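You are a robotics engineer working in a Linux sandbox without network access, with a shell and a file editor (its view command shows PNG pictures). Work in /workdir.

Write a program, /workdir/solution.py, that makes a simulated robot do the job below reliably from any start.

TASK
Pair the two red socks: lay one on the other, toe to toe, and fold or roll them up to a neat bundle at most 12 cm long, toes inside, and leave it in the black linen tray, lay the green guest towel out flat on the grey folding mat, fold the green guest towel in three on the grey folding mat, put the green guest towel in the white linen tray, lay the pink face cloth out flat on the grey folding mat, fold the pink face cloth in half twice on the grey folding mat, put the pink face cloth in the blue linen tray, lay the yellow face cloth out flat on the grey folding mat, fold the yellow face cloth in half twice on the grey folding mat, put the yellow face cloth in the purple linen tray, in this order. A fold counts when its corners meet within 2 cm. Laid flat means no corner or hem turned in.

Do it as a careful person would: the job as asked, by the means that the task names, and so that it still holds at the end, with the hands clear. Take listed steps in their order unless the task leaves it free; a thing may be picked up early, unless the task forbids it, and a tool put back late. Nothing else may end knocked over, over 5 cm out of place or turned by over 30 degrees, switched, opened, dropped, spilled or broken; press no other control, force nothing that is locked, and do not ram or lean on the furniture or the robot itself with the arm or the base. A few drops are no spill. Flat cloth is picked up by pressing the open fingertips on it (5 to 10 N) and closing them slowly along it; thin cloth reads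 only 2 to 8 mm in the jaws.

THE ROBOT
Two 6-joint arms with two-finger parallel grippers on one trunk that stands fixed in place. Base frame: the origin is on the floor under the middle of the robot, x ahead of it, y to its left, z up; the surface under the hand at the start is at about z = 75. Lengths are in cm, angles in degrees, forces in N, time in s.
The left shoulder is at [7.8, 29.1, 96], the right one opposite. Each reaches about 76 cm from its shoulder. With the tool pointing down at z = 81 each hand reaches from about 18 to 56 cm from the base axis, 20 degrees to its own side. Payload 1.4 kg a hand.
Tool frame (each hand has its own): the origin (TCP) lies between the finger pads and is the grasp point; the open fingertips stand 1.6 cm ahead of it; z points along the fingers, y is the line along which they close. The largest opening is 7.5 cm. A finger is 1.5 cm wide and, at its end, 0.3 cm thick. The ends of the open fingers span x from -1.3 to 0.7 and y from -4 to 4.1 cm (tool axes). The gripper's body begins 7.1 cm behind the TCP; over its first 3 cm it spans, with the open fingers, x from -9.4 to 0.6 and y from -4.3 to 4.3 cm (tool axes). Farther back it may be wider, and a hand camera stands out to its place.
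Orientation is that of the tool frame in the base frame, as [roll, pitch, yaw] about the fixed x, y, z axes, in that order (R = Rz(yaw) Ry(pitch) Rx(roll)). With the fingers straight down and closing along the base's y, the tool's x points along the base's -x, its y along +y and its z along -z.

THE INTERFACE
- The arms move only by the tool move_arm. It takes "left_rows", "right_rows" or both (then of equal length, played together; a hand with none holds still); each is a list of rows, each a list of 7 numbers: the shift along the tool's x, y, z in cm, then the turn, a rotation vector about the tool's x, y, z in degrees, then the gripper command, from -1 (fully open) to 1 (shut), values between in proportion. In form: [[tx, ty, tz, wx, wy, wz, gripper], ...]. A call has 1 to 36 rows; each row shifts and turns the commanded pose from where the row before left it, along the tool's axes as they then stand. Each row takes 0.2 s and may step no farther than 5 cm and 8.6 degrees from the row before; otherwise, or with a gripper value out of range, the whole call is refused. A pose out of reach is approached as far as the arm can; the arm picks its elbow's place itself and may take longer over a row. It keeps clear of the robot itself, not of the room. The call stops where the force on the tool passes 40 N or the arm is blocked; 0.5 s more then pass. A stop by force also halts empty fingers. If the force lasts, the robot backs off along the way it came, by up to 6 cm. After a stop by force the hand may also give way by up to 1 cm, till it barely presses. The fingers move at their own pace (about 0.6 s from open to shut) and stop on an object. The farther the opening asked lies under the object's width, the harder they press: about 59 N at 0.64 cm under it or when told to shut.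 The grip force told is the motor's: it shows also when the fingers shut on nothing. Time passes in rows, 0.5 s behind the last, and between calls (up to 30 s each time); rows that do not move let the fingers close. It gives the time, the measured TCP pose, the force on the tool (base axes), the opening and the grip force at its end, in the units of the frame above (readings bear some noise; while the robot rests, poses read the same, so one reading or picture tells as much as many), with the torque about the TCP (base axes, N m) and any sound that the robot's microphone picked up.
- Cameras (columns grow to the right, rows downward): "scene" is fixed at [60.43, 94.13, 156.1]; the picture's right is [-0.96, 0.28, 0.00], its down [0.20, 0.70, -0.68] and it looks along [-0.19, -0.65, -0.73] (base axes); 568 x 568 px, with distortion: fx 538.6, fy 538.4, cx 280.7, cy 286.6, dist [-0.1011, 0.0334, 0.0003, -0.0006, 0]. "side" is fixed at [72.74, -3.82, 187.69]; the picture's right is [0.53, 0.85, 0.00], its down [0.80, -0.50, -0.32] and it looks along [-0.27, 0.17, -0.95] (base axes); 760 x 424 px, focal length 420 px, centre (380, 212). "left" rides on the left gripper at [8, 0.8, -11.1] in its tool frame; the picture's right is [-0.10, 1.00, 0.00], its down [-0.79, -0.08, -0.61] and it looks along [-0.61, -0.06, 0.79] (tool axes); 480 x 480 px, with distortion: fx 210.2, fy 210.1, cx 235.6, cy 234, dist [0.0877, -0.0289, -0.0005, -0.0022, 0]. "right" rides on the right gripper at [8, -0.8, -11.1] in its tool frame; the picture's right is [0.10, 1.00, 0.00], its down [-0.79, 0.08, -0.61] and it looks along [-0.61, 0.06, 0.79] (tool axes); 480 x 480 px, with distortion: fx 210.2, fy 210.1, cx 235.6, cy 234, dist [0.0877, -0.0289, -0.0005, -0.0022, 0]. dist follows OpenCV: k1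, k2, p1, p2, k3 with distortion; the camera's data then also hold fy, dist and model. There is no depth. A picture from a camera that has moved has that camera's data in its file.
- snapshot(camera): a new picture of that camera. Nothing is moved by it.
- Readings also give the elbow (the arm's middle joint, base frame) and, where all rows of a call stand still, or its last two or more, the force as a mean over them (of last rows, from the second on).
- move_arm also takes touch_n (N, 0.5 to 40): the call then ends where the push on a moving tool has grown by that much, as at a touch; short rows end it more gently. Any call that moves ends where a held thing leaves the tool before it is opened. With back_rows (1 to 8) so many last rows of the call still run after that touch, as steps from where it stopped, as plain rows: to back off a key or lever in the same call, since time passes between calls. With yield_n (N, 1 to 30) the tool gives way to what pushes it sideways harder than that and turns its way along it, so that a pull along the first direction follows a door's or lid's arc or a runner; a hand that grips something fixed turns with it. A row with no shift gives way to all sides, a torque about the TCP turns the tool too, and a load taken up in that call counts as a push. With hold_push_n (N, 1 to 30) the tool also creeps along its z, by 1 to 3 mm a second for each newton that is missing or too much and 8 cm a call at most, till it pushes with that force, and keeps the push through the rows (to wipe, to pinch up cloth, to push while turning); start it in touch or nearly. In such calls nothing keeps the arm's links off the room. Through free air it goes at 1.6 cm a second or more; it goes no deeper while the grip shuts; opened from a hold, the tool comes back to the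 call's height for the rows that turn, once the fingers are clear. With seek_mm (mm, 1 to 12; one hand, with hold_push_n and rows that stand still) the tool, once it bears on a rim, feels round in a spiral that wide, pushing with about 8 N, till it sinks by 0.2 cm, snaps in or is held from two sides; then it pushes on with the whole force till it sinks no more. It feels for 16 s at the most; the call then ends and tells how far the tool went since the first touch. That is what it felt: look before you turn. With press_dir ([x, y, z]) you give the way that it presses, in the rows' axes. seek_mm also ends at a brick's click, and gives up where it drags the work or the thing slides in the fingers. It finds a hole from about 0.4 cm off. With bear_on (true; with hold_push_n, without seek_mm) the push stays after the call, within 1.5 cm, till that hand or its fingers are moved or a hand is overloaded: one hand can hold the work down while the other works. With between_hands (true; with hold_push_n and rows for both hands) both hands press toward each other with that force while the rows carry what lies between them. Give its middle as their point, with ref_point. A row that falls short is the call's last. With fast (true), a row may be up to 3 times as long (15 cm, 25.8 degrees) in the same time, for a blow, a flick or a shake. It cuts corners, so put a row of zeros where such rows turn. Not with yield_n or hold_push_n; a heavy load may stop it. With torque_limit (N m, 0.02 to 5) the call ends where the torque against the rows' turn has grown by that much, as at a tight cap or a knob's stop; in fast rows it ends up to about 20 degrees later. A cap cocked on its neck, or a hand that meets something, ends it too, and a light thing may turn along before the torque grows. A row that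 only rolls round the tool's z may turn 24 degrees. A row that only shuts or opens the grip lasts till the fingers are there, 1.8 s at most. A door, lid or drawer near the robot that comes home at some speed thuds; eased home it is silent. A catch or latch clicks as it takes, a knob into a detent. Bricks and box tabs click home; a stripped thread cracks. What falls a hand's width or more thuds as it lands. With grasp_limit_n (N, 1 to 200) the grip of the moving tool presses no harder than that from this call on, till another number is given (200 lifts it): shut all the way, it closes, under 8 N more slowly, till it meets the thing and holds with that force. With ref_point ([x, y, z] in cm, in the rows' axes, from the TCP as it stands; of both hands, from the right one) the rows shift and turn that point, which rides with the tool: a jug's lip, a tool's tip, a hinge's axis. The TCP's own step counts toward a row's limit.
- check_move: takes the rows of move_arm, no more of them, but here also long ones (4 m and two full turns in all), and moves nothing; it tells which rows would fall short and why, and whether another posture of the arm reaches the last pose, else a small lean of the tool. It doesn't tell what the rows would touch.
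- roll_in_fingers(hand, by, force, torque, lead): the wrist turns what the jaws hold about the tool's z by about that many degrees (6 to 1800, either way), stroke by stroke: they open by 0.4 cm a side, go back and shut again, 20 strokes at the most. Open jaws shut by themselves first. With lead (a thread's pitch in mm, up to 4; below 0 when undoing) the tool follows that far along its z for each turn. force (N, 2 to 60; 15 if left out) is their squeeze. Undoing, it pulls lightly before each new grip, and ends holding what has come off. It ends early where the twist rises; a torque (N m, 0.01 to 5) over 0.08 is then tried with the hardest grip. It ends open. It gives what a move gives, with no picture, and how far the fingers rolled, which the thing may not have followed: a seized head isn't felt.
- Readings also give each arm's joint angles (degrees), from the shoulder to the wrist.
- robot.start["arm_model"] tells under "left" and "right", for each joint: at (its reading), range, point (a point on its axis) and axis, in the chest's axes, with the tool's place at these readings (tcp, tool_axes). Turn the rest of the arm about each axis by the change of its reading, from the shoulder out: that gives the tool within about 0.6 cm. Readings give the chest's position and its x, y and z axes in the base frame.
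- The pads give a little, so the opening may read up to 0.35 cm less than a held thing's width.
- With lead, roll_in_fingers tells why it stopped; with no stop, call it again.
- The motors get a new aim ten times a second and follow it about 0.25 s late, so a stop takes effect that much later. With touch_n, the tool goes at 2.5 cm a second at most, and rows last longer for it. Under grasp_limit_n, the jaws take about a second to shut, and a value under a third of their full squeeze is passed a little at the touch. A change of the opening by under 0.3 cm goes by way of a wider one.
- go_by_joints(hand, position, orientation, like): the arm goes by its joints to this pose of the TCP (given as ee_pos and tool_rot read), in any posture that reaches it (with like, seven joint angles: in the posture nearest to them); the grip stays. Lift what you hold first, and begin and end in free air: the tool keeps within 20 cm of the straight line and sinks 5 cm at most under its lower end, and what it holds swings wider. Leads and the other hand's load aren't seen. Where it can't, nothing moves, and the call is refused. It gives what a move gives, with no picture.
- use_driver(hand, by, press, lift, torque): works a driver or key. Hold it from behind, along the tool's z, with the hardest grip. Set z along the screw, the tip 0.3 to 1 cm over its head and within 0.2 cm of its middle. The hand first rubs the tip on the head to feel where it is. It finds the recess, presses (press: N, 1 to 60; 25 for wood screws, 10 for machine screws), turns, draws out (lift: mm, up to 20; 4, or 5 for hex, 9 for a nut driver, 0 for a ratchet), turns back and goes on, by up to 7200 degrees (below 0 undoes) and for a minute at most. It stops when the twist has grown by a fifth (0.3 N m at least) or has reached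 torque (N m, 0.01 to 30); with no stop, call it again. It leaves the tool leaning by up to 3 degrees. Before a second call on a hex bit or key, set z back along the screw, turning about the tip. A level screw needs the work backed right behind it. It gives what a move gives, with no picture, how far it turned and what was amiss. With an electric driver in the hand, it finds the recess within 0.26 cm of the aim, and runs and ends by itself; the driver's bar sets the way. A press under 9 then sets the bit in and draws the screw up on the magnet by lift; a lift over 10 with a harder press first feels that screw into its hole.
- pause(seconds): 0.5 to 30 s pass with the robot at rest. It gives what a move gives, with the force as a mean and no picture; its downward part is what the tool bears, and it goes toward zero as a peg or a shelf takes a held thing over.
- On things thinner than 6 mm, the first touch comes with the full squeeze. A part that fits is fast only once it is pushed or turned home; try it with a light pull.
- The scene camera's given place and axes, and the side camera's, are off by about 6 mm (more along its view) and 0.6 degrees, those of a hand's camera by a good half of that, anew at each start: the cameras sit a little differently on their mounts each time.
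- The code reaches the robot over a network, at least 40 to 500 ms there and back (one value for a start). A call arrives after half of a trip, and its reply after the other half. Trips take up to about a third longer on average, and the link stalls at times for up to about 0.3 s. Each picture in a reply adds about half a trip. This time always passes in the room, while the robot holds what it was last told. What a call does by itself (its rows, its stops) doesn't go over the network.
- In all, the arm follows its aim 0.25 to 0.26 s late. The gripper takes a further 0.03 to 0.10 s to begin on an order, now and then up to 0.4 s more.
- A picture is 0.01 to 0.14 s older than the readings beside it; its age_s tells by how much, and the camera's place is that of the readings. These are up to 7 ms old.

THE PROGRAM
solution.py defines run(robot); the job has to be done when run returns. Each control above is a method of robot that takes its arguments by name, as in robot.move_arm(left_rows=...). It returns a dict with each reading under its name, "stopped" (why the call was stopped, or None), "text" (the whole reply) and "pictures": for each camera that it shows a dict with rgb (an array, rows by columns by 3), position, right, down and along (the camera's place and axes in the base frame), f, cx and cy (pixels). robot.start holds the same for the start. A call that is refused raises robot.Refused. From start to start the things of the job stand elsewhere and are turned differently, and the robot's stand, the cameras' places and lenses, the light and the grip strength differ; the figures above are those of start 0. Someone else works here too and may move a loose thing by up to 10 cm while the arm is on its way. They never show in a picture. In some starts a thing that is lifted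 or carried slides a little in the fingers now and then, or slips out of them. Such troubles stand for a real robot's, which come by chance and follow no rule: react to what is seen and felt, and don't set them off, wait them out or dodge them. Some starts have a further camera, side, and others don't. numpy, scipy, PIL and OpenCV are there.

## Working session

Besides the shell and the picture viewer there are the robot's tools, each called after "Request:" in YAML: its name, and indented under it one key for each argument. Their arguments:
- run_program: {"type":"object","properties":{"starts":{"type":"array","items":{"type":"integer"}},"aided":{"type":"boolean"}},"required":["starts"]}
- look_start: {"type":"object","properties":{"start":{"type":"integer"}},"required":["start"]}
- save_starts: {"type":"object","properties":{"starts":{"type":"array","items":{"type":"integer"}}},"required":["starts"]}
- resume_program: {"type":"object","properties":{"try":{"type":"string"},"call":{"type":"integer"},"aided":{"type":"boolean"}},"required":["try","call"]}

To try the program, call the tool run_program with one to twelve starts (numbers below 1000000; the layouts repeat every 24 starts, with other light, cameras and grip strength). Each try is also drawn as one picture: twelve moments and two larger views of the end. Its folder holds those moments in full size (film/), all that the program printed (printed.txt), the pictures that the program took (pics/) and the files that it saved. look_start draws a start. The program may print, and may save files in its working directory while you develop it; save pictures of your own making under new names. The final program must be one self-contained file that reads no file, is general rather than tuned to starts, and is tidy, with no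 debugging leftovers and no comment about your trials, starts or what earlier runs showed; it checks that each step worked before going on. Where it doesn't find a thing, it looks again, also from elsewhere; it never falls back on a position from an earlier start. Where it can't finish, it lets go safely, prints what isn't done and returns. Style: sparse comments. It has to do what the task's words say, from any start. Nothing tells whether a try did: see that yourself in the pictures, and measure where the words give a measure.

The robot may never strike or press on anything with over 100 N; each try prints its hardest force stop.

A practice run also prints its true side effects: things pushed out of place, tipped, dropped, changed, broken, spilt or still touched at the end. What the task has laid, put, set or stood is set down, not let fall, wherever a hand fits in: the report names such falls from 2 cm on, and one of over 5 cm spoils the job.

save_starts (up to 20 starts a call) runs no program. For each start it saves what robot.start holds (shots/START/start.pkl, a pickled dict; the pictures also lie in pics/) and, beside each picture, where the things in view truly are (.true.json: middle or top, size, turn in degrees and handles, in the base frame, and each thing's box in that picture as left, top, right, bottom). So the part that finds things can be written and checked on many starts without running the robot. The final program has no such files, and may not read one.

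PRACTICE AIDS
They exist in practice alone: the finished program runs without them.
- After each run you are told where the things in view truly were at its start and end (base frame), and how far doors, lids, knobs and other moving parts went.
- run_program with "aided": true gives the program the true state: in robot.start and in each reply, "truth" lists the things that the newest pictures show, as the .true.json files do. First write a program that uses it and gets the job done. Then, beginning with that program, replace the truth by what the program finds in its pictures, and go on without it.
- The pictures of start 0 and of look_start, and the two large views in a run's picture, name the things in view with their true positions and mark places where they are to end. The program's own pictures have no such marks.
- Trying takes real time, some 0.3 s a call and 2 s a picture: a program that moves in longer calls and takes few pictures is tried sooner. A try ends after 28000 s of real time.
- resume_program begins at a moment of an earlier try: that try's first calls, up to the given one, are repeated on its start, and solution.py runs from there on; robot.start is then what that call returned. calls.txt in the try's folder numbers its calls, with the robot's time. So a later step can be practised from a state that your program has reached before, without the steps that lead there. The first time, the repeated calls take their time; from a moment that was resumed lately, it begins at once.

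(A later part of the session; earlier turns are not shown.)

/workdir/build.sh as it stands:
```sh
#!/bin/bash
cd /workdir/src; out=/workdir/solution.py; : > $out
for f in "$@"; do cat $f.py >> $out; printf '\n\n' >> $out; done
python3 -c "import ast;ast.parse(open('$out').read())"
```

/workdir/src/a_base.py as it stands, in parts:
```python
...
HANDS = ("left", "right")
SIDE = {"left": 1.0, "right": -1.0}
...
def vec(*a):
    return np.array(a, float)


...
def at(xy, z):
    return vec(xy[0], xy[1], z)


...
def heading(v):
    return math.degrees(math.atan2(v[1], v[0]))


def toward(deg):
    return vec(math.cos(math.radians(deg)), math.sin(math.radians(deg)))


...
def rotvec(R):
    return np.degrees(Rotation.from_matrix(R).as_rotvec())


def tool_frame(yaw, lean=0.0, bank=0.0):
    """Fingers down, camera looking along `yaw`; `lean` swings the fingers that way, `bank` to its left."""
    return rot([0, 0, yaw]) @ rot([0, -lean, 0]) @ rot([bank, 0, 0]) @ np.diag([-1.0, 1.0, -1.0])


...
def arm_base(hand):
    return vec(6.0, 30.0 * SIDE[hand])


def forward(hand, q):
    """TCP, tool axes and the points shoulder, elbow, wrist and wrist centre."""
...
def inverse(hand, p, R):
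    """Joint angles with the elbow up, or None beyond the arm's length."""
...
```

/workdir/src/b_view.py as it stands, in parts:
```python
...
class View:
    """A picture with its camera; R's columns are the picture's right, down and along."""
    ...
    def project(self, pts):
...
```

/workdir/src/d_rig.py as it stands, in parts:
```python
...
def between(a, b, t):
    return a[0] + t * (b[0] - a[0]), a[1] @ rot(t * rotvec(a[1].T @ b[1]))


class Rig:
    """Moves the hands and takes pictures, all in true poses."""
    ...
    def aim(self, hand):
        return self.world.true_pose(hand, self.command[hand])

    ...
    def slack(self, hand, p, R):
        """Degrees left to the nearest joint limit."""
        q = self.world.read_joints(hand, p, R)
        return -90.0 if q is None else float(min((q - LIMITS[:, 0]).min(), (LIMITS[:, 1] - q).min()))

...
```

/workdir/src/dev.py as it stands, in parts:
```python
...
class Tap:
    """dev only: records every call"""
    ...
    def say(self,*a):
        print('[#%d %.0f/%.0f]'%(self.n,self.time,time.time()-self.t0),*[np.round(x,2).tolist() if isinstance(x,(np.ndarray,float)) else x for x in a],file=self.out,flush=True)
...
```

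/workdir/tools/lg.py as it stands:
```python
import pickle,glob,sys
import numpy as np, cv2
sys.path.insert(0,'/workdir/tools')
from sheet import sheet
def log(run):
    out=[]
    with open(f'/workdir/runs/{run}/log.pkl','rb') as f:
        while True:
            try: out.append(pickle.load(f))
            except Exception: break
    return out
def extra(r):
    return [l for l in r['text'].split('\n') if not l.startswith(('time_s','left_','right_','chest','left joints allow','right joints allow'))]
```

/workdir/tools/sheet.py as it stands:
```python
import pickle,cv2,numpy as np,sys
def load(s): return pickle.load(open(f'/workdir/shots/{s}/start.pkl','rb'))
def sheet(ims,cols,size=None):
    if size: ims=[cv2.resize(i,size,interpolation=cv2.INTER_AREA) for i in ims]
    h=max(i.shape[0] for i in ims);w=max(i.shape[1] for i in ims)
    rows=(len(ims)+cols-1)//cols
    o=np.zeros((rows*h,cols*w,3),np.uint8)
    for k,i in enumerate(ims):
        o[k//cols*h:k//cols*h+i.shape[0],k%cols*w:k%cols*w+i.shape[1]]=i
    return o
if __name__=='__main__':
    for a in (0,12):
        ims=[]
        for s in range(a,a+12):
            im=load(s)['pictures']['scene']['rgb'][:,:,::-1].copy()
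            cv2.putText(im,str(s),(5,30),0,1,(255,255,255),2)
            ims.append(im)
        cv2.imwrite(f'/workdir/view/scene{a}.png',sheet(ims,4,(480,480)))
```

View /workdir/view/a.png

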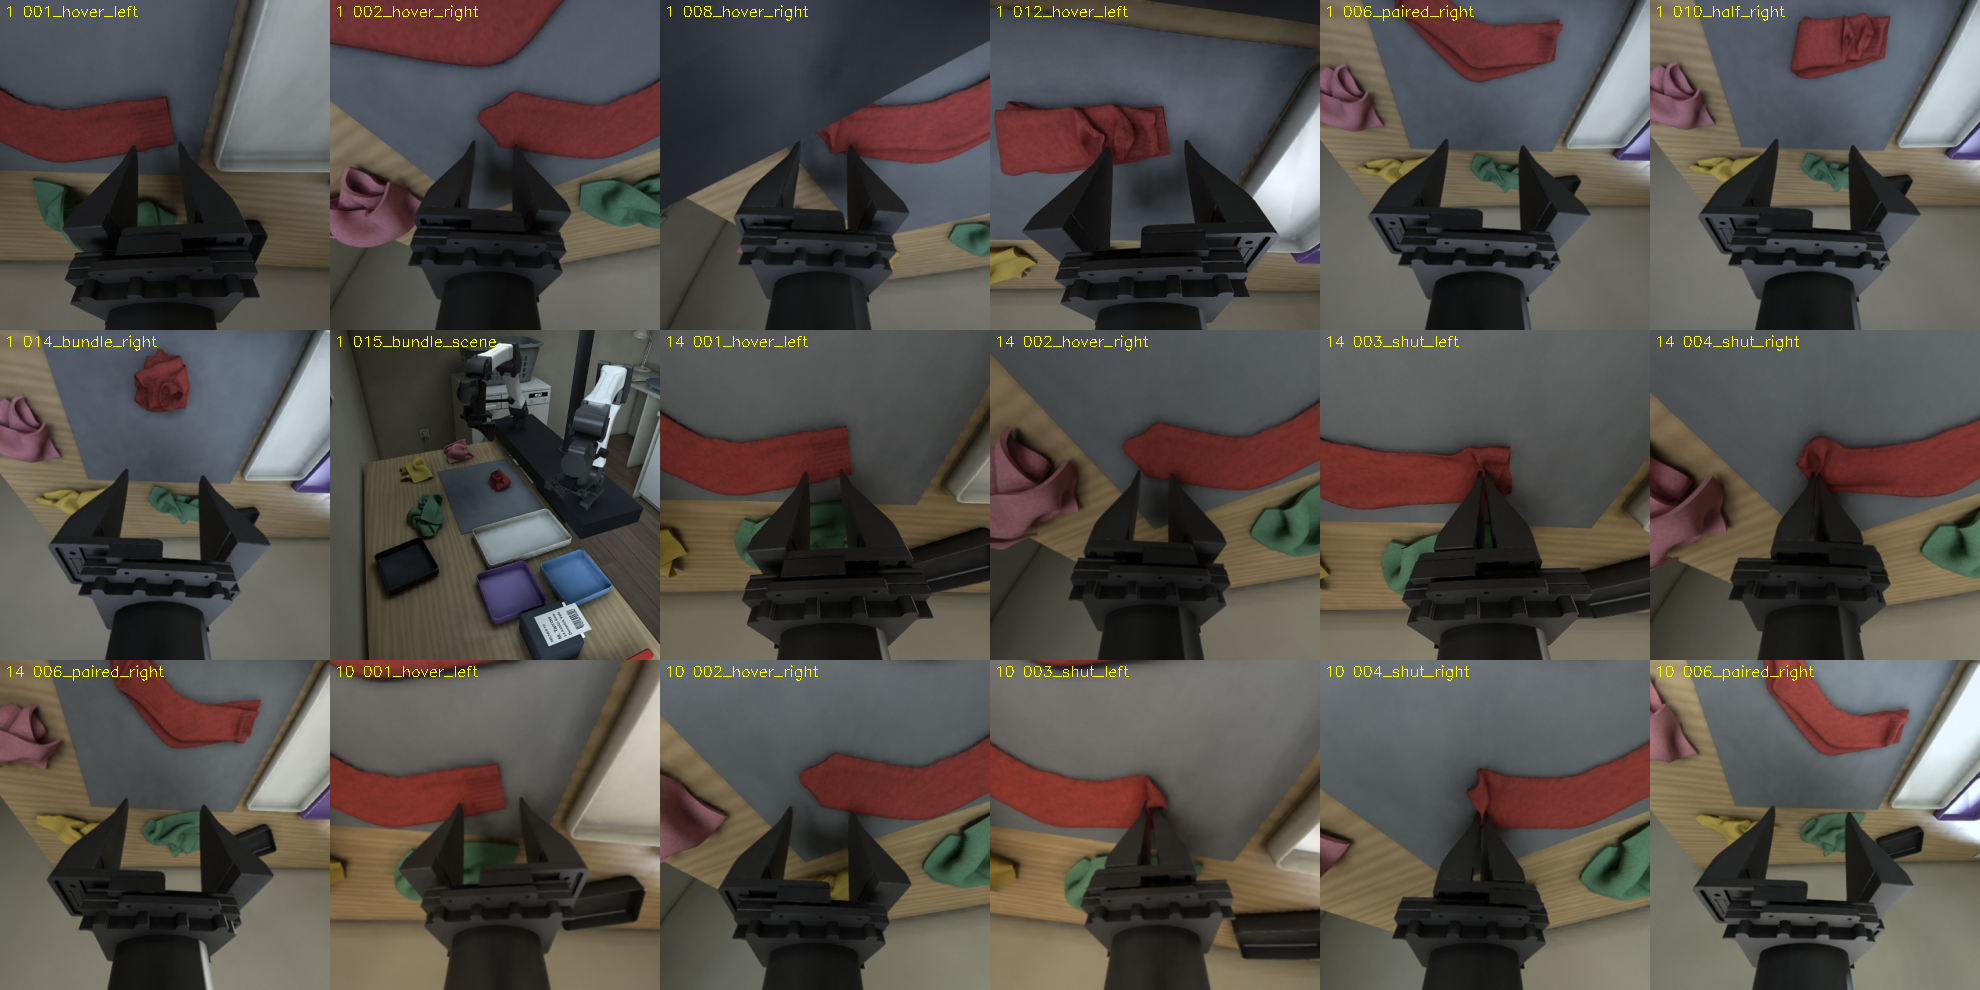

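```bash
cd /workdir; python3 - <<'E'
import sys; sys.path.insert(0,'tools')
from lg import *
for run in ('005_start30','005_start23','005_start14'):
    L=log(run); t=0
    for k,(n,kw,r,rt) in enumerate(L):
        if n=='move_arm':
            rows=kw.get('left_rows') or kw.get('right_rows'); h='left' if 'left_rows' in kw else 'right'
            dt=r['time_s']-t
            if dt>0.2*len(rows)+2.0: print(run,k,len(rows),round(dt,1),round(rt-L[k-1][3]),[o for o in kw if 'rows' not in o],np.round(rows[-1],2).tolist(),r[h+'_finger_gap'],r[h+'_gripper_force'],extra(r))
        if 'time_s' in r: t=r['time_s']
import glob
for run in ('003_start0','004_start0'):
    for n,kw,r,rt in log(run):
        if n=='check_move': print(kw.keys(),{k:v for k,v in r.items() if k!='pictures'}); break
E
python3 - <<'E'
import json,glob,collections
c=collections.defaultdict(list)
for s in range(24):
    T={}
    for cam in ('scene','side'):
        for t in json.load(open(f'/workdir/shots/{s}/pics/000_{cam}.true.json')): T[t['name']]=t
    m=T['grey folding mat']['top']; c[round(m[1])].append(s)
    g=lambda n:(T[n].get('top') or T[n]['centre'])[:2]
    print(s,m[:2],T['grey folding mat']['size'],'blk',g('black linen tray'),T['black linen tray']['yaw'],'wh',g('white linen tray'),T['white linen tray']['size'][:2],T['white linen tray']['yaw'],'blu',g('blue linen tray'),T['blue linen tray']['size'][0],T['blue linen tray']['yaw'],'pur',g('purple linen tray'),T['purple linen tray']['yaw'])
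print(dict(c))
E
```

```text
005_start30 3 1 5.5 37 [] [0.0, 0.0, 0.0, -0.0, 0.0, -0.0, 1.0] 0.39 19.0 []
005_start30 9 1 5.6 30 [] [0.0, 0.0, 0.0, -0.0, 0.0, 0.0, 1.0] 0.44 9.7 []
005_start30 46 1 5.5 26 [] [0.0, 0.0, -0.0, -0.0, 0.0, -0.0, 1.0] 0.48 16.3 []
005_start23 9 1 6.0 31 [] [-0.0, -0.0, -0.0, 0.0, -0.0, -0.0, 1.0] 0.41 21.1 []
005_start23 17 3 7.2 29 ['hold_push_n'] [0.0, 0.0, 0.0, -0.0, 0.0, 0.0, 1.0] 0.84 18.3 []
005_start23 21 14 5.2 19 [] [-0.04, 1.76, 2.01, 0.0, 0.1, 0.0, 1.0] 0.81 15.4 []
005_start23 27 1 2.7 2 ['fast'] [-0.02, 0.04, 0.0, -0.04, -0.04, -0.04, -1.0] 7.49 0.0 []
005_start23 36 20 6.3 23 [] [0.03, -2.14, 2.19, 0.06, -0.07, -0.0, 1.0] 0.64 45.0 []
005_start23 37 1 6.0 21 [] [0.0, -0.0, 0.0, 0.0, 0.0, 0.0, 0.2] 3.03 0.2 []
005_start23 42 6 3.6 3 ['fast'] [0.47, -7.3, 3.82, -0.32, 0.57, 7.33, -0.33] 4.99 0.0 []
005_start23 45 4 3.2 6 [] [0.0, 0.0, 0.0, 0.0, -0.0, -0.0, -0.33] 4.97 0.0 []
005_start23 46 1 2.5 14 [] [-0.0, -0.0, -0.0, 0.0, -0.0, -0.0, 1.0] 0.37 60.1 []
005_start23 49 10 4.4 19 [] [-0.93, 1.72, -2.17, 0.49, -1.88, -0.04, 1.0] 0.33 60.0 []
005_start23 52 1 5.9 26 [] [0.0, 0.0, 0.0, -0.0, 0.0, 0.0, 0.2] 2.95 0.0 []
005_start14 5 1 5.7 35 [] [0.0, 0.0, 0.0, -0.0, 0.0, -0.0, 1.0] 0.26 7.4 []
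005_start14 11 1 5.7 24 [] [0.0, 0.0, 0.0, -0.0, 0.0, -0.0, 0.2] 3.04 0.1 []
005_start14 31 1 5.7 58 [] [0.0, 0.0, 0.0, -0.0, 0.0, -0.0, 1.0] 0.65 22.5 []Traceback (most recent call last):
  File "<stdin>", line 13, in <module>
  File "/workdir/tools/lg.py", line 7, in log
    with open(f'/workdir/runs/{run}/log.pkl','rb') as f:
         ~~~~^^^^^^^^^^^^^^^^^^^^^^^^^^^^^^^^^^^^^
FileNotFoundError: [Errno 2] No such file or directory: '/workdir/runs/003_start0/log.pkl'
Traceback (most recent call last):
  File "<stdin>", line 6, in <module>
TypeError: string indices must be integers, not 'str'
```

View /workdir/start0/pics/000_side.png

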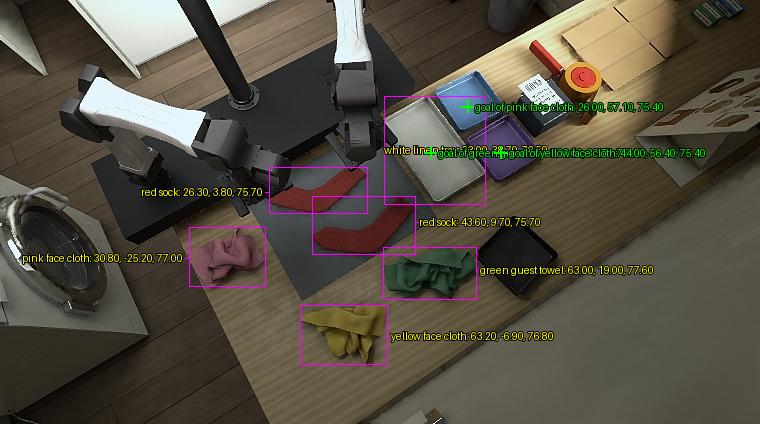

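```bash
cd /workdir; python3 - <<'E'
import sys; sys.path.insert(0,'tools')
from lg import *
for run,a,b in (('005_start30',2,13),('005_start23',15,24),('005_start14',3,13)):
    L=log(run); t=0
    for k,(n,kw,r,rt) in enumerate(L):
        if a<=k<=b:
            if n=='move_arm':
                rows=kw.get('left_rows') or kw.get('right_rows'); h='left' if 'left_rows' in kw else 'right'
                print(run[-2:],k,h[0],len(rows),round(r['time_s']-t,1),round(rt-L[k-1][3]),round(rows[-1][6],1),r[h+'_finger_gap'],r[h+'_gripper_force'],r[h+'_contact_force'],list(r.get('pictures',{})))
            else: print(n)
        if 'time_s' in r: t=r['time_s']
print(L[5][2]['text'])
E
head -c 300 shots/0/pics/000_scene.true.json; ls runs/004_start0 runs/003_start0; sed -n 1,12p runs/005_start30/calls.txt | cut -c1-200
```

```text
30 2 l 4 1.4 4 -0.6 5.99 0.1 [1.1, 2.3, 14.9] []
30 3 l 1 5.5 37 1.0 0.39 19.0 [1.3, -0.6, 14.5] []
30 4 l 16 1.2 10 1.0 0.39 18.4 [-1.2, 0.5, -0.5] []
30 5 l 1 1.1 6 -0.6 6.01 0.0 [-1.4, 0.1, 0.0] []
30 6 l 2 0.8 2 -0.6 6.01 0.0 [-0.3, 0.8, -0.7] []
30 7 l 2 0.8 1 -0.6 6.01 0.1 [1.2, -0.7, 0.6] []
30 8 l 15 3.5 6 -0.6 6.01 0.1 [0.3, -0.3, 8.8] []
30 9 l 1 5.6 30 1.0 0.44 9.7 [-0.9, -0.3, 8.5] []
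30 10 l 17 4.0 21 1.0 0.4 9.7 [0.0, -0.2, 1.4] []
30 11 l 1 1.1 5 -0.6 5.99 0.1 [-0.1, 0.1, 0.3] []
30 12 l 2 1.0 2 -0.6 5.99 0.1 [1.2, -0.3, -0.6] []
30 13 l 3 1.2 1 -0.6 5.99 0.1 [-0.8, -0.7, -1.3] []
23 15 l 4 1.8 4 -1.0 7.49 0.0 [0.6, 0.1, 1.0] []
23 16 l 5 1.8 6 -1.0 7.49 0.1 [0.4, -0.4, 1.7] []
23 17 l 3 7.2 29 1.0 0.84 18.3 [-2.2, -0.2, 7.5] []
23 18 l 13 3.6 14 1.0 0.82 15.8 [-0.9, 1.8, -2.0] []
snapshot
snapshot
23 21 l 14 5.2 19 1.0 0.81 15.4 [-0.2, -0.9, 0.5] []
23 22 l 1 1.4 8 0.2 2.97 0.1 [0.4, 0.5, 0.0] []
23 23 l 2 1.3 6 0.2 2.97 0.0 [-1.1, 0.4, -1.0] []
23 24 l 7 2.4 4 -1.0 7.49 0.0 [0.8, 1.0, -0.5] []
snapshot
14 4 l 4 2.0 4 0.2 3.04 0.1 [-0.1, -0.2, 2.7] []
14 5 l 1 5.7 35 1.0 0.26 7.4 [-0.3, 0.3, 2.2] []
snapshot
snapshot
14 8 l 6 2.4 10 1.0 0.26 7.9 [1.9, -0.8, -0.9] []
snapshot
14 10 l 7 2.3 12 1.0 0.26 6.8 [0.1, -0.7, -0.7] []
14 11 l 1 5.7 24 0.2 3.04 0.1 [0.5, -0.4, 0.4] []
14 12 l 2 1.1 6 0.2 3.04 0.0 [0.5, -0.1, -1.7] []
14 13 l 5 2.0 3 -1.0 7.51 0.1 [-0.6, 0.4, -0.7] []
time_s: 9.2
left_ee_pos: [43.49, 9.2, 77.36]
left_tool_rot: [-176.9, -1.4, -168.0]
left_contact_force: [-0.3, 0.3, 2.2]
left_mean force: [-0.99, 0.24, 2.03]
left_wrist_torque: [-0.01, 0.0, -0.04]
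left_finger_gap: 0.26
left_gripper_force: 7.4
left_joint angles: [24.3, 53.2, 0.0, 75.5, 50.7, 86.7, 36.3]
left_elbow: [27.01, 20.46, 111.86]
right_ee_pos: [39.43, -12.11, 77.08]
right_tool_rot: [177.8, -0.8, 143.4]
right_contact_force: [1.4, 0.3, 9.7]
right_mean force: [1.12, -0.09, 10.16]
right_wrist_torque: [-0.02, -0.05, 0.01]
right_finger_gap: 0.26
right_gripper_force: 14.3
right_joint angles: [21.7, 40.6, 0.0, 99.8, 38.2, 88.1, 58.4]
right_elbow: [23.51, -22.99, 115.93]
left joints allow a turn about the tool's z of: [160.0, -80.0]
right joints allow a turn about the tool's z of: [60.0, -180.0]
chest position: [-0.01, -0.0, 96.02]
chest axes: [[1.0, 0.0, 0.0001], [0.0, 1.0, 0.0], [-0.0001, 0.0, 1.0]]
{"time_s": 0.0, "things": [{"name": "linen sock", "top": [71.2, 40.1, 75.4], "size": [15.4, 15.4], "yaw": 102.0}, {"name": "red sock", "centre": [26.3, 3.8, 75.7], "corners": [[18.5, -8.4, 75.8], [23.2, -8.6, 75.9], [29.8, 18.6, 75.8], [24.3, 17.4, 76.0]], "top_z": 76.5, "own_corners": [[18.8, -8.7,runs/003_start0:
calls.txt
film
film.png
pics
printed.txt
solution.py

runs/004_start0:
calls.txt
film
film.png
log.pkl
pics
printed.txt
solution.py
1 1.6 s move_arm
2 3.0 s move_arm
3 8.5 s move_arm
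4 9.7 s move_arm
5 10.8 s move_arm
6 11.6 s move_arm
7 12.4 s move_arm
8 15.9 s move_arm
9 21.5 s move_arm
10 25.5 s move_arm
11 26.6 s move_arm
12 27.6 s move_arm
```

```bash
cd /workdir; python3 - <<'E'
import json,glob,collections
c=collections.defaultdict(list)
for s in range(24):
    T={}
    for cam in ('scene','side'):
        j=json.load(open(f'/workdir/shots/{s}/pics/000_{cam}.true.json'))
        for t in j['things']: T[t['name']]=t
    m=T['grey folding mat']['top']; c[round(m[1])].append(s)
    g=lambda n:[round(x) for x in (T[n].get('top') or T[n]['centre'])[:2]]
    print(s,m[:2],'blk',g('black linen tray'),T['black linen tray']['yaw'],'wh',g('white linen tray'),T['white linen tray']['size'][:2],T['white linen tray']['yaw'],'blu',g('blue linen tray'),T['blue linen tray']['size'][0],T['blue linen tray']['yaw'],'pur',g('purple linen tray'),T['purple linen tray']['yaw'])
print(dict(c))
E
```

```text
Traceback (most recent call last):
  File "<stdin>", line 10, in <module>
  File "<stdin>", line 9, in <lambda>
KeyError: 'black linen tray'
```

```bash
cd /workdir; python3 - <<'E'
import json,glob,collections
c=collections.defaultdict(list)
for s in range(24):
    T={}
    for cam in ('scene','side'):
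        j=json.load(open(f'/workdir/shots/{s}/pics/000_{cam}.true.json'))
        for t in j['things']: T[t['name']]=t
    if s==0: print(list(T))
    m=T['grey folding mat']['top']; c[round(m[1])].append(s)
    def g(k):
        n=[n for n in T if k(n)]
        if not n: return None
        t=T[n[0]]; return [round(x) for x in (t.get('top') or t['centre'])[:2]],t.get('size',[0])[:2],round(t.get('yaw',0))
    print(s,round(m[1]),'blk',*g(lambda n:n=='linen sock'),'wh',*g(lambda n:n=='linen towel'),'blu',g(lambda n:'blue linen' in n),'pur',g(lambda n:'purple linen' in n))
print(dict(c))
E
grep -h "check_move" -A0 runs/004_start*/calls.txt | head -3; grep -n "check" runs/003_start0/solution.py | head; head -c 1500 runs/003_start0/printed.txt
```

```text
['linen sock', 'red sock', 'green guest towel', 'grey folding mat', 'linen towel', 'pink face cloth', 'linen pink', 'yellow face cloth', 'linen yellow', 'white linen tray']
0 7 blk [71, 40] [15.4, 15.4] 102 wh [33, 39] [16.6, 29.4] -90 blu None pur None
1 2 blk [71, 32] [15.4, 15.4] -168 wh [32, 33] [16.6, 29.4] -88 blu ([24, 54], [15.8, 15.8], -87) pur ([44, 51], [15.8, 15.8], -90)
2 -18 blk [67, 10] [15.4, 15.4] 88 wh [33, 14] [16.6, 29.4] -90 blu ([26, 31], [15.8, 15.8], -90) pur ([45, 32], [15.8, 15.8], -87)
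3 -18 blk [64, 17] [15.4, 15.4] 68 wh [33, 14] [16.6, 29.4] -90 blu ([26, 31], [15.8, 15.8], -90) pur ([44, 31], [15.8, 15.8], -90)
4 -8 blk [71, 26] [15.4, 15.4] -108 wh [33, 24] [16.6, 29.4] -90 blu ([26, 41], [15.8, 15.8], -90) pur ([44, 42], [15.8, 15.8], -91)
5 17 blk [66, 48] [15.4, 15.4] 157 wh [33, 49] [16.6, 29.4] -90 blu None pur None
6 2 blk [68, 37] [15.4, 15.4] 50 wh [32, 33] [16.6, 29.4] -89 blu ([26, 51], [15.8, 15.8], -90) pur None
7 -8 blk [66, 28] [15.4, 15.4] -37 wh [33, 23] [16.6, 29.4] -91 blu ([25, 42], [15.8, 15.8], -91) pur ([44, 41], [15.8, 15.8], -90)
8 -8 blk [67, 27] [15.4, 15.4] 122 wh [33, 24] [16.6, 29.4] -90 blu ([26, 41], [15.8, 15.8], -90) pur None
9 -8 blk [65, 23] [15.4, 15.4] -129 wh [33, 24] [16.6, 29.4] -90 blu ([26, 41], [15.8, 15.8], -90) pur None
10 2 blk [68, 40] [15.4, 15.4] -150 wh [33, 34] [16.6, 29.4] -90 blu ([24, 55], [15.8, 15.8], -92) pur ([45, 52], [15.8, 15.8], -89)
11 7 blk [69, 47] [15.4, 15.4] -20 wh [33, 39] [16.6, 29.4] -90 blu None pur None
12 12 blk [67, 57] [15.4, 15.4] -135 wh [33, 44] [16.6, 29.4] -90 blu ([26, 61], [15.8, 15.8], -90) pur None
13 2 blk [65, 34] [15.4, 15.4] -98 wh [33, 34] [16.6, 29.4] -90 blu ([24, 53], [15.8, 15.8], -89) pur None
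14 2 blk [66, 36] [15.4, 15.4] 130 wh [33, 34] [16.6, 29.4] -90 blu None pur ([43, 52], [15.8, 15.8], -87)
15 12 blk [68, 44] [15.4, 15.4] -123 wh [33, 44] [16.6, 29.4] -90 blu ([26, 61], [15.8, 15.8], -90) pur None
16 -8 blk [66, 43] [15.4, 15.4] 124 wh [33, 24] [16.6, 29.4] -90 blu ([25, 42], [15.8, 15.8], -88) pur ([44, 41], [15.8, 15.8], -90)
17 -28 blk [68, 3] [15.4, 15.4] -131 wh [33, 4] [16.6, 29.4] -90 blu ([26, 21], [15.8, 15.8], -90) pur ([45, 22], [15.8, 15.8], -91)
18 2 blk [63, 36] [15.4, 15.4] -4 wh [33, 34] [16.6, 29.4] -90 blu ([24, 53], [15.8, 15.8], -87) pur ([44, 51], [15.8, 15.8], -90)
19 17 blk [63, 58] [15.4, 15.4] -178 wh [31, 48] [16.6, 29.4] -91 blu None pur ([43, 66], [15.8, 15.8], -91)
20 12 blk [67, 56] [15.4, 15.4] -131 wh [32, 43] [16.6, 29.4] -88 blu None pur None
21 -18 blk [64, 9] [15.4, 15.4] -88 wh [33, 13] [16.6, 29.4] -90 blu ([25, 36], [15.8, 15.8], 91) pur ([44, 32], [15.8, 15.8], -87)
22 7 blk [64, 39] [15.4, 15.4] 113 wh [33, 39] [16.6, 29.4] -90 blu None pur ([44, 56], [15.8, 15.8], -90)
23 2 blk [69, 37] [15.4, 15.4] -100 wh [33, 34] [16.6, 29.4] -90 blu ([25, 53], [15.8, 15.8], -91) pur None
{7: [0, 11, 22], 2: [1, 6, 10, 13, 14, 18, 23], -18: [2, 3, 21], -8: [4, 7, 8, 9, 16], 17: [5, 19], 12: [12, 15, 20], -28: [17]}
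29:    print(robot.check_move(left_rows=[[-50,0,0,0,0,0,1]])['text'])
/workdir/runs/003_start0 3.13.15 (main, Aug  5 2026, 12:25:43) [GCC 15.3.0] 2 True
['Refused', 'start']
zero real 1.6 0.9 [29.13, 16.2, 99.47] [-179.8, -0.1, 179.8] [0.5, -0.1, 1.0] 7.51 None []
time_s: 0.9
left_ee_pos: [29.13, 16.2, 99.47]
left_tool_rot: [-179.8, -0.1, 179.8]
left_contact_force: [0.5, -0.1, 1.0]
left_mean force: [-0.16, -0.03, -0.08]
left_wrist_torque: [-0.05, 0.03, 0.0]
left_finger_gap: 7.51
left_gripper_force: 0.0
left_joint angles: [26.5, 7.9, 0.0, 92.8, 79.3, 89.8, 26.3]
left_elbow: [10.86, 27.55, 122.08]
right_ee_pos: [26.12, -8.07, 99.48]
right_tool_rot: [180.0, 0.1, -179.9]
right_contact_force: [0.8, 0.3, 0.5]
right_mean force: [-0.32, 0.0, -0.05]
right_wrist_torque: [0.01, 0.01, 0.0]
right_finger_gap: 7.51
right_gripper_force: 0.2
right_joint angles: [41.8, 12.5, 0.0, 87.3, 80.1, 90.1, 41.7]
right_elbow: [11.75, -24.54, 122.06]
left joints allow a turn about the tool's z of: [150.0, -90.0]
chest position: [-0.01, -0.01, 96.0]
chest axes: [[1.0, 0.0, 0.0], [0.0, 1.0, 0.0], [0.0, 0.0, 1.0]]
dict_keys(['stopped', 'text', 'time_s', 'left_ee_pos', 'left_tool_rot', 'left_contact_force', 'left_mean force', 'left_wrist_torque', 'left_finger_gap', 'left_gripper_force', 'left_joint angles', 'left_elbow', 'right_ee_pos', 'right_tool_rot', 'right_contact_force', 'right_mean force', 'right_wrist_torque', 'right_finger_gap', 'right_gripper_force', 'right_joint angles', 'right_elbow', "left joints allow a turn about the tool's z of", 'chest position', 'chest axes',
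```

```bash
cd /workdir; tail -c 1300 runs/003_start0/printed.txt; echo; python3 - <<'E'
import json
for s in range(24):
    T={}
    for cam in ('scene','side'):
        j=json.load(open(f'/workdir/shots/{s}/pics/000_{cam}.true.json'))
        for t in j['things']: T[t['name']]=t
    f=lambda n:[round(x) for x in (T[n].get('top') or T[n]['centre'])[:2]] if n in T else None
    print(s,'b',f('linen pink'),'p',f('linen yellow'),'G',f('green guest towel'),'P',f('pink face cloth'),'Y',f('yellow face cloth'),end=' | ' if s%2==0 else '\n')
E
cat > /tmp/b.py <<'E'
import sys; sys.path.insert(0,'/workdir/tools')
from sheet import *
exec(open('/workdir/src/a_base.py').read()); exec(open('/workdir/src/b_view.py').read())
ims=[]
for s in (0,13):
  d=load(s)
  for cam in ('side','scene'):
    v=View(cam,d['pictures'][cam]); im=v.rgb[:,:,::-1].copy(); im=cv2.convertScaleAbs(im,alpha=2.0)
    for z,col in ((75,(0,255,0)),(81,(0,0,255))):
        P=v.project(np.array([[16,-40,z],[16,40,z],[-12,40,z],[-12,-40,z]],float))
        cv2.polylines(im,[P.astype(np.int32)],True,col,1)
    ims.append(im)
cv2.imwrite('/workdir/view/a.png',sheet(ims,2))
E
python3 /tmp/b.py
```

```text
0, 7.2, 75.3], 'size': [43.0, 34.0], 'yaw': 90.0}, {'name': 'linen towel', 'top': [33.0, 38.7, 75.4], 'size': [16.6, 29.4], 'yaw': -90.0}, {'name': 'pink face cloth', 'centre': [30.8, -25.2, 77.0], 'corners': [[23.2, -33.8, 75.7], [33.9, -33.5, 76.4], [36.3, -17.5, 75.3], [24.7, -19.0, 76.2]], 'top_z': 81.1, 'own_corners': [[24.7, -19.0, 76.2], [28.1, -26.4, 75.3], [23.2, -33.8, 75.7], [28.0, -17.8, 75.8]], 'lies_open': 0.31}, {'name': 'linen pink', 'top': [26.0, 57.1, 75.4], 'size': [15.2, 15.2], 'yaw': -94.0}, {'name': 'yellow face cloth', 'centre': [63.2, -6.9, 76.8], 'corners': [[54.7, -15.9, 76.4], [55.5, -17.0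, 77.1], [72.9, -8.3, 77.5], [63.8, 3.3, 75.5]], 'top_z': 80.6, 'own_corners': [[72.9, -8.3, 77.5], [67.7, -13.6, 75.3], [55.5, -17.0, 77.1], [69.3, -1.5, 75.3]], 'lies_open': 0.31}, {'name': 'linen yellow', 'top': [44.0, 56.4, 75.4], 'size': [15.2, 15.2], 'yaw': -90.0}, {'name': 'white linen tray', 'centre': [33.0, 38.7, 76.5], 'size': [17.2, 30.0, 3.0], 'yaw': -90.0, 'tilt': 0, 'foot_top_z': [75.0, 78.0]}]
pause real 138.4 42.9 [29.29, 15.97, 96.68] [-179.2, 0.0, -180.0] [0.3, 0.0, -0.8] 0.34 None []
left hand would fall short: row 1 (row 1: joint 4 at its end (1 is at the shoulder); short by 35.2 cm and 0.0 degrees; no clear posture reaches the last pose from here)

0 b [26, 57] p [44, 56] G [63, 19] P [31, -25] Y [63, -7] | 1 b [24, 54] p [44, 51] G [60, 11] P [38, -31] Y [60, -23]
2 b [26, 31] p [45, 32] G [62, -12] P [42, -50] Y [60, -40] | 3 b [26, 31] p [44, 31] G [64, -12] P [32, -51] Y [60, -43]
4 b [26, 41] p [44, 42] G [60, 0] P [39, -41] Y [58, -28] | 5 b [25, 67] p [44, 66] G [61, 29] P [39, -16] Y [57, -5]
6 b [26, 51] p [44, 52] G [62, 10] P [39, -31] Y [62, -16] | 7 b [25, 42] p [44, 41] G [58, -1] P [39, -41] Y [63, -32]
8 b [26, 41] p [44, 41] G [65, 0] P [34, -41] Y [58, -29] | 9 b [26, 41] p [44, 41] G [60, 1] P [40, -40] Y [62, -26]
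10 b [24, 55] p [45, 52] G [63, 11] P [33, -31] Y [60, -18] | 11 b [26, 56] p [44, 57] G [62, 17] P [37, -27] Y [64, -10]
12 b [26, 61] p [44, 61] G [62, 20] P [35, -20] Y [59, -11] | 13 b [24, 53] p [43, 52] G [59, 10] P [36, -32] Y [61, -16]
14 b [24, 56] p [43, 52] G [62, 8] P [35, -30] Y [61, -23] | 15 b [26, 61] p [44, 61] G [62, 18] P [34, -21] Y [58, -8]
16 b [25, 42] p [44, 41] G [64, 1] P [42, -40] Y [60, -31] | 17 b [26, 21] p [45, 22] G [62, -22] P [34, -60] Y [61, -47]
18 b [24, 53] p [44, 51] G [62, 12] P [34, -31] Y [60, -21] | 19 b [24, 68] p [43, 66] G [67, 25] P [31, -16] Y [57, -4]
20 b [23, 64] p [44, 61] G [62, 22] P [38, -21] Y [62, -5] | 21 b [25, 36] p [44, 32] G [62, -12] P [31, -51] Y [60, -42]
22 b [24, 62] p [44, 56] G [68, 15] P [41, -26] Y [60, -16] | 23 b [25, 53] p [50, 52] G [62, 9] P [32, -30] Y [60, -21]
```

View /workdir/view/a.png

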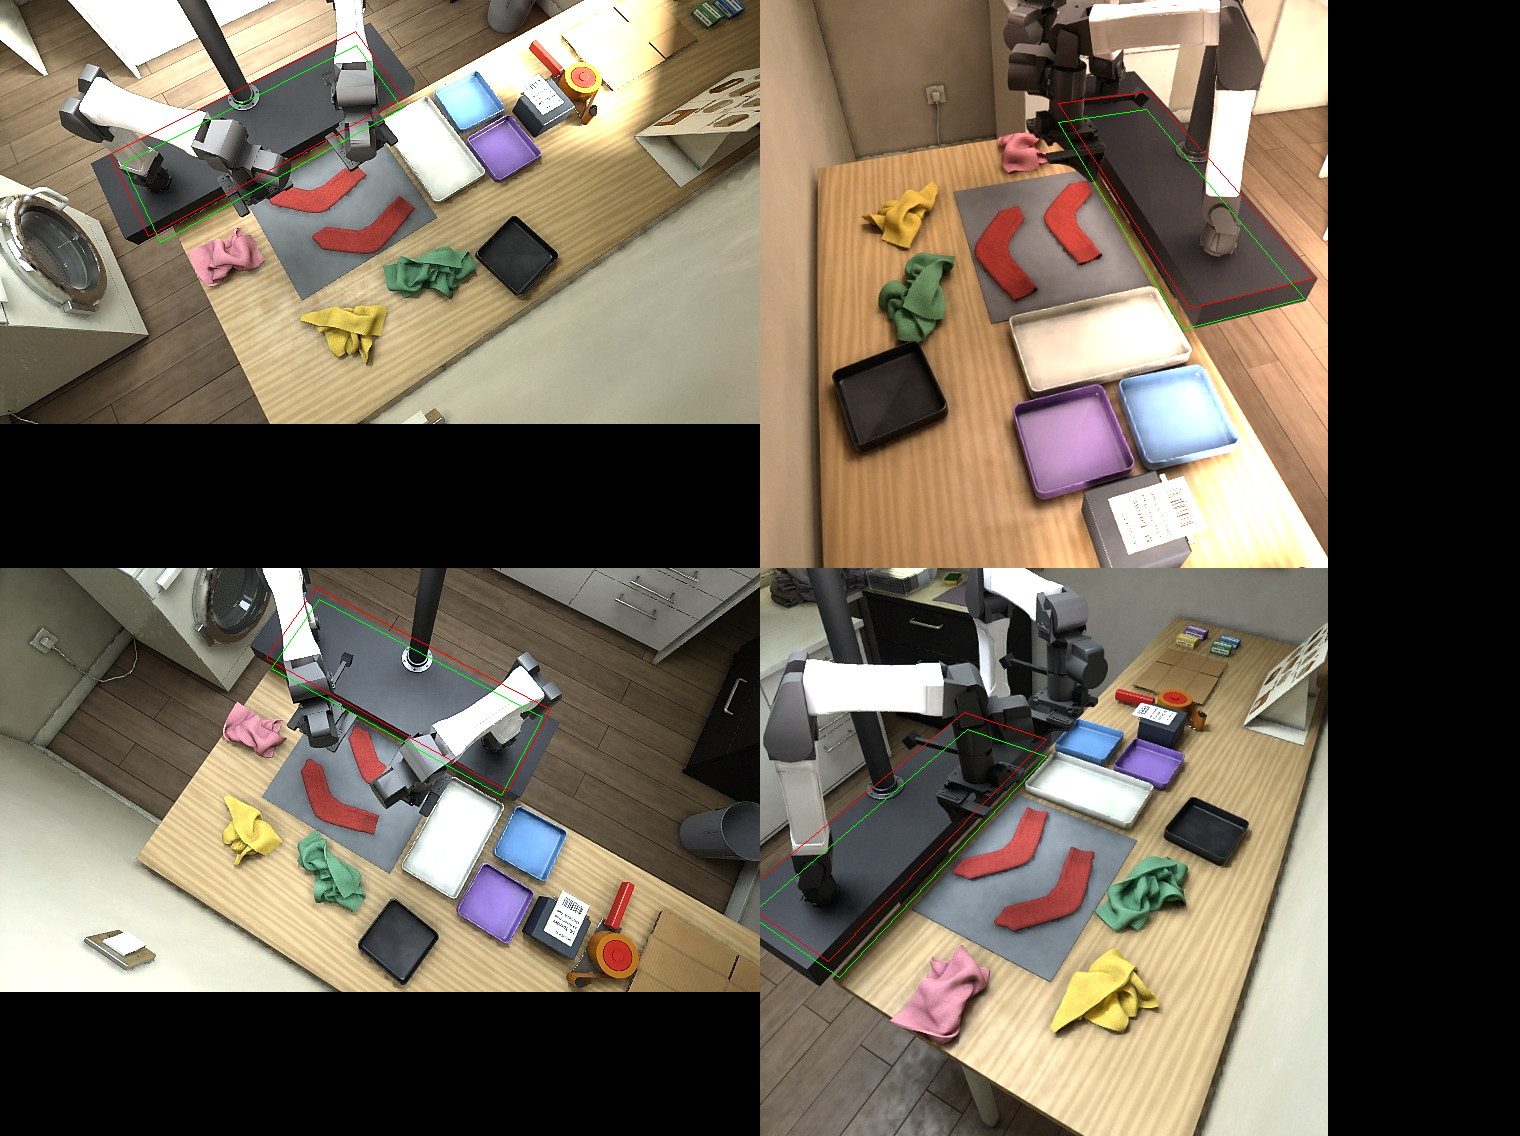

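```bash
cd /workdir; cat > src/x_map.py <<'E'
def run(robot):
    tap=Tap(robot); rig=Rig(tap); rng=np.random.default_rng(tap.no); out=[]
    def rand_pose(h,tip):
        for _ in range(60):
            R=tool_frame(heading(tip[:2]-arm_base(h))+rng.uniform(-115,115),rng.normal(0,18),rng.normal(0,8))
            p=tip-R[:,2]*1.6
            if slack(h,p,R)>4: return p,R
    t0=time.time()
    while len(out)<260 and time.time()-t0<200:
        if tap.no%2==0:
            h=HANDS[rng.integers(2)]; y=SIDE[h]*rng.uniform(-8,60); z=rng.choice([75.5,75.5,77,80,85,90,97])
            a=rand_pose(h,vec(32,y,z))
            if not a: continue
            goals={h:[a,(a[0]-vec(22,0,0),a[1])]}
            if slack(h,a[0]-vec(9,0,0),a[1])<1: continue
        else:
            c=vec(rng.uniform(26,46),rng.uniform(-25,25),rng.choice([75.5,75.5,85,98])); d=at(toward(rng.uniform(-10,190)),0)*rng.uniform(3,12)
            P={h:rand_pose(h,c+d*SIDE[h]+vec(0,SIDE[h]*8,0)) for h in HANDS}
            if not all(P.values()): continue
            goals={h:[P[h],(P[h][0]-vec(0,SIDE[h]*13,0),P[h][1])] for h in HANDS}
        rows={};Q={}
        for h,(a,b) in goals.items():
            qa=inverse(h,*rig.aim(h)); qb=inverse(h,*a)
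            path=[forward(h,qa+(qb-qa)*t)[:2] for t in np.linspace(0,1,11)[1:]]+[between(a,b,t) for t in np.linspace(0,1,25)[1:]]
            p,R=rig.command[h]; rows[h+'_rows']=[]; Q[h]=path
            for p2,R2 in path:
                rows[h+'_rows'].append([float(v) for v in (*(R.T@(p2-p)),*rotvec(R.T@R2),-1.0)]); p,R=p2,R2
        try: r=robot.check_move(**rows)
        except robot.Refused as e: tap.say(str(e)); continue
        out.append((Q,r['text'],{h:rig.command[h] for h in HANDS}))
    pickle.dump(out,open('map.pkl','wb'))
E
./build.sh a_base b_view c_world d_rig dev x_map
```

```text
(no output)
```

Request:
run_program:
  starts: [2,3]

```text
start 2: the program ran to its end; ended at 62 s after 260 calls; force stops 0; side effects: none; picture: runs/006_start2/film.png
truly, at the start (base frame, cm): linen sock top [67.1, 10.3, 75.4], turned 88.0 degrees; red sock middle [27.5, -12.9, 75.7], its own corners (two of the hem, then the upper outer ends) [[19.4, -25.0, 75.8], [33.5, -15.7, 75.8], [31.9, 1.7, 75.8], [26.3, 0.8, 76.0]], the middle of its top edge [26.2, -15.4, 75.4], 100% lying open; red sock middle [43.4, -18.2, 75.7], its own corners (two of the hem, then the upper outer ends) [[37.3, -31.5, 75.8], [49.8, -20.1, 75.8], [45.4, -3.1, 75.9], [40.0, -4.9, 76.0]], the middle of its top edge [42.5, -20.9, 75.4], 100% lying open; green guest towel middle [61.5, -11.6, 77.9], its own corners [[62.5, -4.4, 75.3], [69.8, -11.3, 75.8], [54.2, -22.7, 75.4], [65.0, -6.0, 80.0]], 21% lying open; grey folding mat top [34.0, -17.8, 75.3], turned 90.0 degrees; linen towel top [33.0, 13.7, 75.4], turned -90.0 degrees; pink face cloth middle [41.8, -49.9, 77.0], its own corners [[34.7, -44.4, 76.1], [39.0, -52.0, 75.3], [37.7, -60.7, 75.3], [37.8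, -42.9, 76.4]], 30% lying open; linen pink top [26.0, 31.4, 75.4], turned -90.0 degrees; yellow face cloth middle [59.5, -39.8, 76.9], its own corners [[67.6, -33.6, 77.5], [67.4, -42.6, 76.5], [61.3, -52.6, 76.8], [58.9, -31.2, 75.3]], 32% lying open; linen yellow top [45.2, 31.9, 75.4], turned -87.0 degrees; white linen tray middle [33.0, 13.7, 76.5], turned -90.0 degrees; blue linen tray middle [26.0, 31.4, 76.5], turned -90.0 degrees; purple linen tray middle [45.2, 31.9, 76.5], turned -87.0 degrees
truly, at the end (base frame, cm): linen sock top [67.1, 10.3, 75.4], turned 88.0 degrees; red sock middle [27.5, -12.9, 75.7], its own corners (two of the hem, then the upper outer ends) [[19.4, -25.0, 75.8], [33.5, -15.7, 75.8], [31.9, 1.7, 75.8], [26.3, 0.8, 76.0]], the middle of its top edge [26.2, -15.4, 75.4], 100% lying open; red sock middle [43.4, -18.2, 75.7], its own corners (two of the hem, then the upper outer ends) [[37.3, -31.5, 75.8], [49.8, -20.1, 75.8], [45.4, -3.1, 75.9], [40.0, -4.9, 76.0]], the middle of its top edge [42.5, -20.9, 75.4], 100% lying open; green guest towel middle [61.5, -11.6, 77.9], its own corners [[62.5, -4.4, 75.3], [69.8, -11.3, 75.8], [54.2, -22.7, 75.4], [65.0, -6.0, 80.0]], 21% lying open; grey folding mat top [34.0, -17.8, 75.3], turned 90.0 degrees; linen towel top [33.0, 13.7, 75.4], turned -90.0 degrees; pink face cloth middle [41.8, -49.9, 77.0], its own corners [[34.7, -44.4, 76.1], [39.0, -52.0, 75.3], [37.7, -60.7, 75.3], [37.8, -42.9, 76.4]], 30% lying open; linen pink top [26.0, 31.4, 75.4], turned -90.0 degrees; yellow face cloth middle [59.5, -39.8, 76.9], its own corners [[67.6, -33.6, 77.5], [67.4, -42.6, 76.5], [61.3, -52.6, 76.8], [58.9, -31.2, 75.3]], 32% lying open; linen yellow top [45.2, 31.9, 75.4], turned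 -87.0 degrees; white linen tray middle [33.0, 13.7, 76.5], turned -90.0 degrees; blue linen tray middle [26.0, 31.4, 76.5], turned -90.0 degrees; purple linen tray middle [45.2, 31.9, 76.5], turned -87.0 degrees

start 3: the program ran to its end; ended at 85 s after 230 calls; force stops 0; side effects: none; picture: runs/006_start3/film.png
truly, at the start (base frame, cm): linen sock top [63.9, 17.2, 75.4], turned 68.0 degrees; red sock middle [28.0, -18.3, 75.7], its own corners (two of the hem, then the upper outer ends) [[22.1, -31.5, 75.8], [34.4, -20.1, 75.8], [29.9, -3.1, 75.8], [24.5, -4.9, 76.0]], the middle of its top edge [27.1, -21.0, 75.4], 100% lying open; red sock middle [43.4, -18.3, 75.7], its own corners (two of the hem, then the upper outer ends) [[37.3, -31.5, 75.8], [49.8, -20.1, 75.8], [45.4, -3.2, 75.9], [40.0, -4.9, 76.0]], the middle of its top edge [42.5, -21.0, 75.4], 100% lying open; green guest towel middle [64.3, -11.5, 77.7], its own corners [[64.8, -4.9, 75.3], [72.6, -11.2, 75.8], [56.6, -21.9, 75.4], [67.5, -5.0, 80.3]], 21% lying open; grey folding mat top [34.0, -17.8, 75.3], turned 90.0 degrees; linen towel top [33.0, 13.7, 75.4], turned -90.0 degrees; pink face cloth middle [32.3, -50.9, 76.9], its own corners [[25.0, -45.8, 76.0], [29.5, -53.2, 75.3], [28.8, -61.4, 75.5], [29.0, -41.9, 76.3]], 29% lying open; linen pink top [26.0, 31.4, 75.4], turned -90.0 degrees; yellow face cloth middle [59.5, -42.9, 76.9], its own corners [[66.6, -35.5, 75.3], [67.0, -45.0, 75.5], [62.6, -55.1, 76.6], [58.3, -34.1, 75.3]], 34% lying open; linen yellow top [44.0, 31.4, 75.4], turned -90.0 degrees; white linen tray middle [33.0, 13.7, 76.5], turned -90.0 degrees; blue linen tray middle [26.0, 31.4, 76.5], turned -90.0 degrees; purple linen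 tray middle [44.0, 31.4, 76.5], turned -90.0 degrees
truly, at the end (base frame, cm): linen sock top [63.9, 17.2, 75.4], turned 68.0 degrees; red sock middle [28.0, -18.3, 75.7], its own corners (two of the hem, then the upper outer ends) [[22.1, -31.5, 75.8], [34.4, -20.1, 75.8], [29.9, -3.1, 75.8], [24.5, -4.9, 76.0]], the middle of its top edge [27.1, -21.0, 75.4], 100% lying open; red sock middle [43.4, -18.3, 75.7], its own corners (two of the hem, then the upper outer ends) [[37.3, -31.5, 75.8], [49.8, -20.1, 75.8], [45.4, -3.2, 75.9], [40.0, -4.9, 76.0]], the middle of its top edge [42.5, -21.0, 75.4], 100% lying open; green guest towel middle [64.3, -11.5, 77.7], its own corners [[64.8, -4.9, 75.3], [72.6, -11.2, 75.8], [56.6, -21.9, 75.4], [67.5, -5.0, 80.3]], 21% lying open; grey folding mat top [34.0, -17.8, 75.3], turned 90.0 degrees; linen towel top [33.0, 13.7, 75.4], turned -90.0 degrees; pink face cloth middle [32.3, -50.9, 76.9], its own corners [[25.0, -45.8, 76.0], [29.5, -53.2, 75.3], [28.8, -61.4, 75.5], [29.0, -41.9, 76.3]], 29% lying open; linen pink top [26.0, 31.4, 75.4], turned -90.0 degrees; yellow face cloth middle [59.5, -42.9, 76.9], its own corners [[66.6, -35.5, 75.3], [67.0, -45.0, 75.5], [62.6, -55.1, 76.6], [58.3, -34.1, 75.3]], 34% lying open; linen yellow top [44.0, 31.4, 75.4], turned -90.0 degrees; white linen tray middle [33.0, 13.7, 76.5], turned -90.0 degrees; blue linen tray middle [26.0, 31.4, 76.5], turned -90.0 degrees; purple linen tray middle [44.0, 31.4, 76.5], turned -90.0 degrees
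```

```bash
cd /workdir; cat > /tmp/fit.py <<'E'
import pickle,re,collections
exec(open('/workdir/src/a_base.py').read())
D=pickle.load(open('/workdir/runs/006_start2/map.pkl','rb'))+pickle.load(open('/workdir/runs/006_start3/map.pkl','rb'))
c=collections.Counter(re.sub(r'[\d.]+','#',t.split('\n')[0])[:150] for _,t,_ in D)
for k,v in c.most_common(8): print(v,k)
print(D[0][1][:400]);print(D[300][1][:600])
E
python3 /tmp/fit.py
```

```text
110 every row is in reach
31 left hand would fall short: row # (row #: the arm would meet the other arm; short by # cm and # degrees; another posture of the arm reaches the last p
12 left hand would fall short: row #, #, #, #, #, #, #, #, #, #, # (row #: the arm would meet the robot's body; short by # cm and # degrees; no clear pos
11 left hand would fall short: row #, #, #, #, #, #, #, #, #, # (row #: the arm would meet the robot's body; short by # cm and # degrees; no clear postur
9 right hand would fall short: row #, #, #, #, #, #, #, #, #, #, #, #, #, #, #, #, #, #, #, #, #, #, #, #, #, #, #, # (row #: the arm would meet the oth
8 left hand would fall short: row #, #, #, #, #, #, #, #, #, #, #, #, #, #, # (row #: the arm would meet the robot's body; short by # cm and # degrees; 
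8 left hand would fall short: row #, #, #, #, #, #, #, #, #, #, #, #, #, # (row #: the arm would meet the robot's body; short by # cm and # degrees; no 
7 left hand would fall short: row #, #, #, #, #, #, #, #, # (row #: the arm would meet the robot's body; short by # cm and # degrees; no clear posture r
right hand would fall short: row 7, 8, 9, 10, 11, 12, 13, 14, 15, 16, 17, 18, 19, 20, 21, 22, 23, 24, 25, 26, 27, 28, 29, 30, 31, 32, 33, 34 (row 7: the arm would meet the other arm; short by 2.0 cm and 6.0 degrees; no clear posture reaches the last pose from here)
left hand would fall short: row 12, 17, 18, 19, 20, 21, 22, 23, 24, 25, 26, 27, 28, 29, 30, 31, 32, 33, 34 (row 12: the arm would meet the other arm; short by 0.6 cm and 0.0 degrees; no clear posture reaches the last pose from here; it does with the tool turned by [-27.0, -13.0, -3.0] degrees about the base axes)
```

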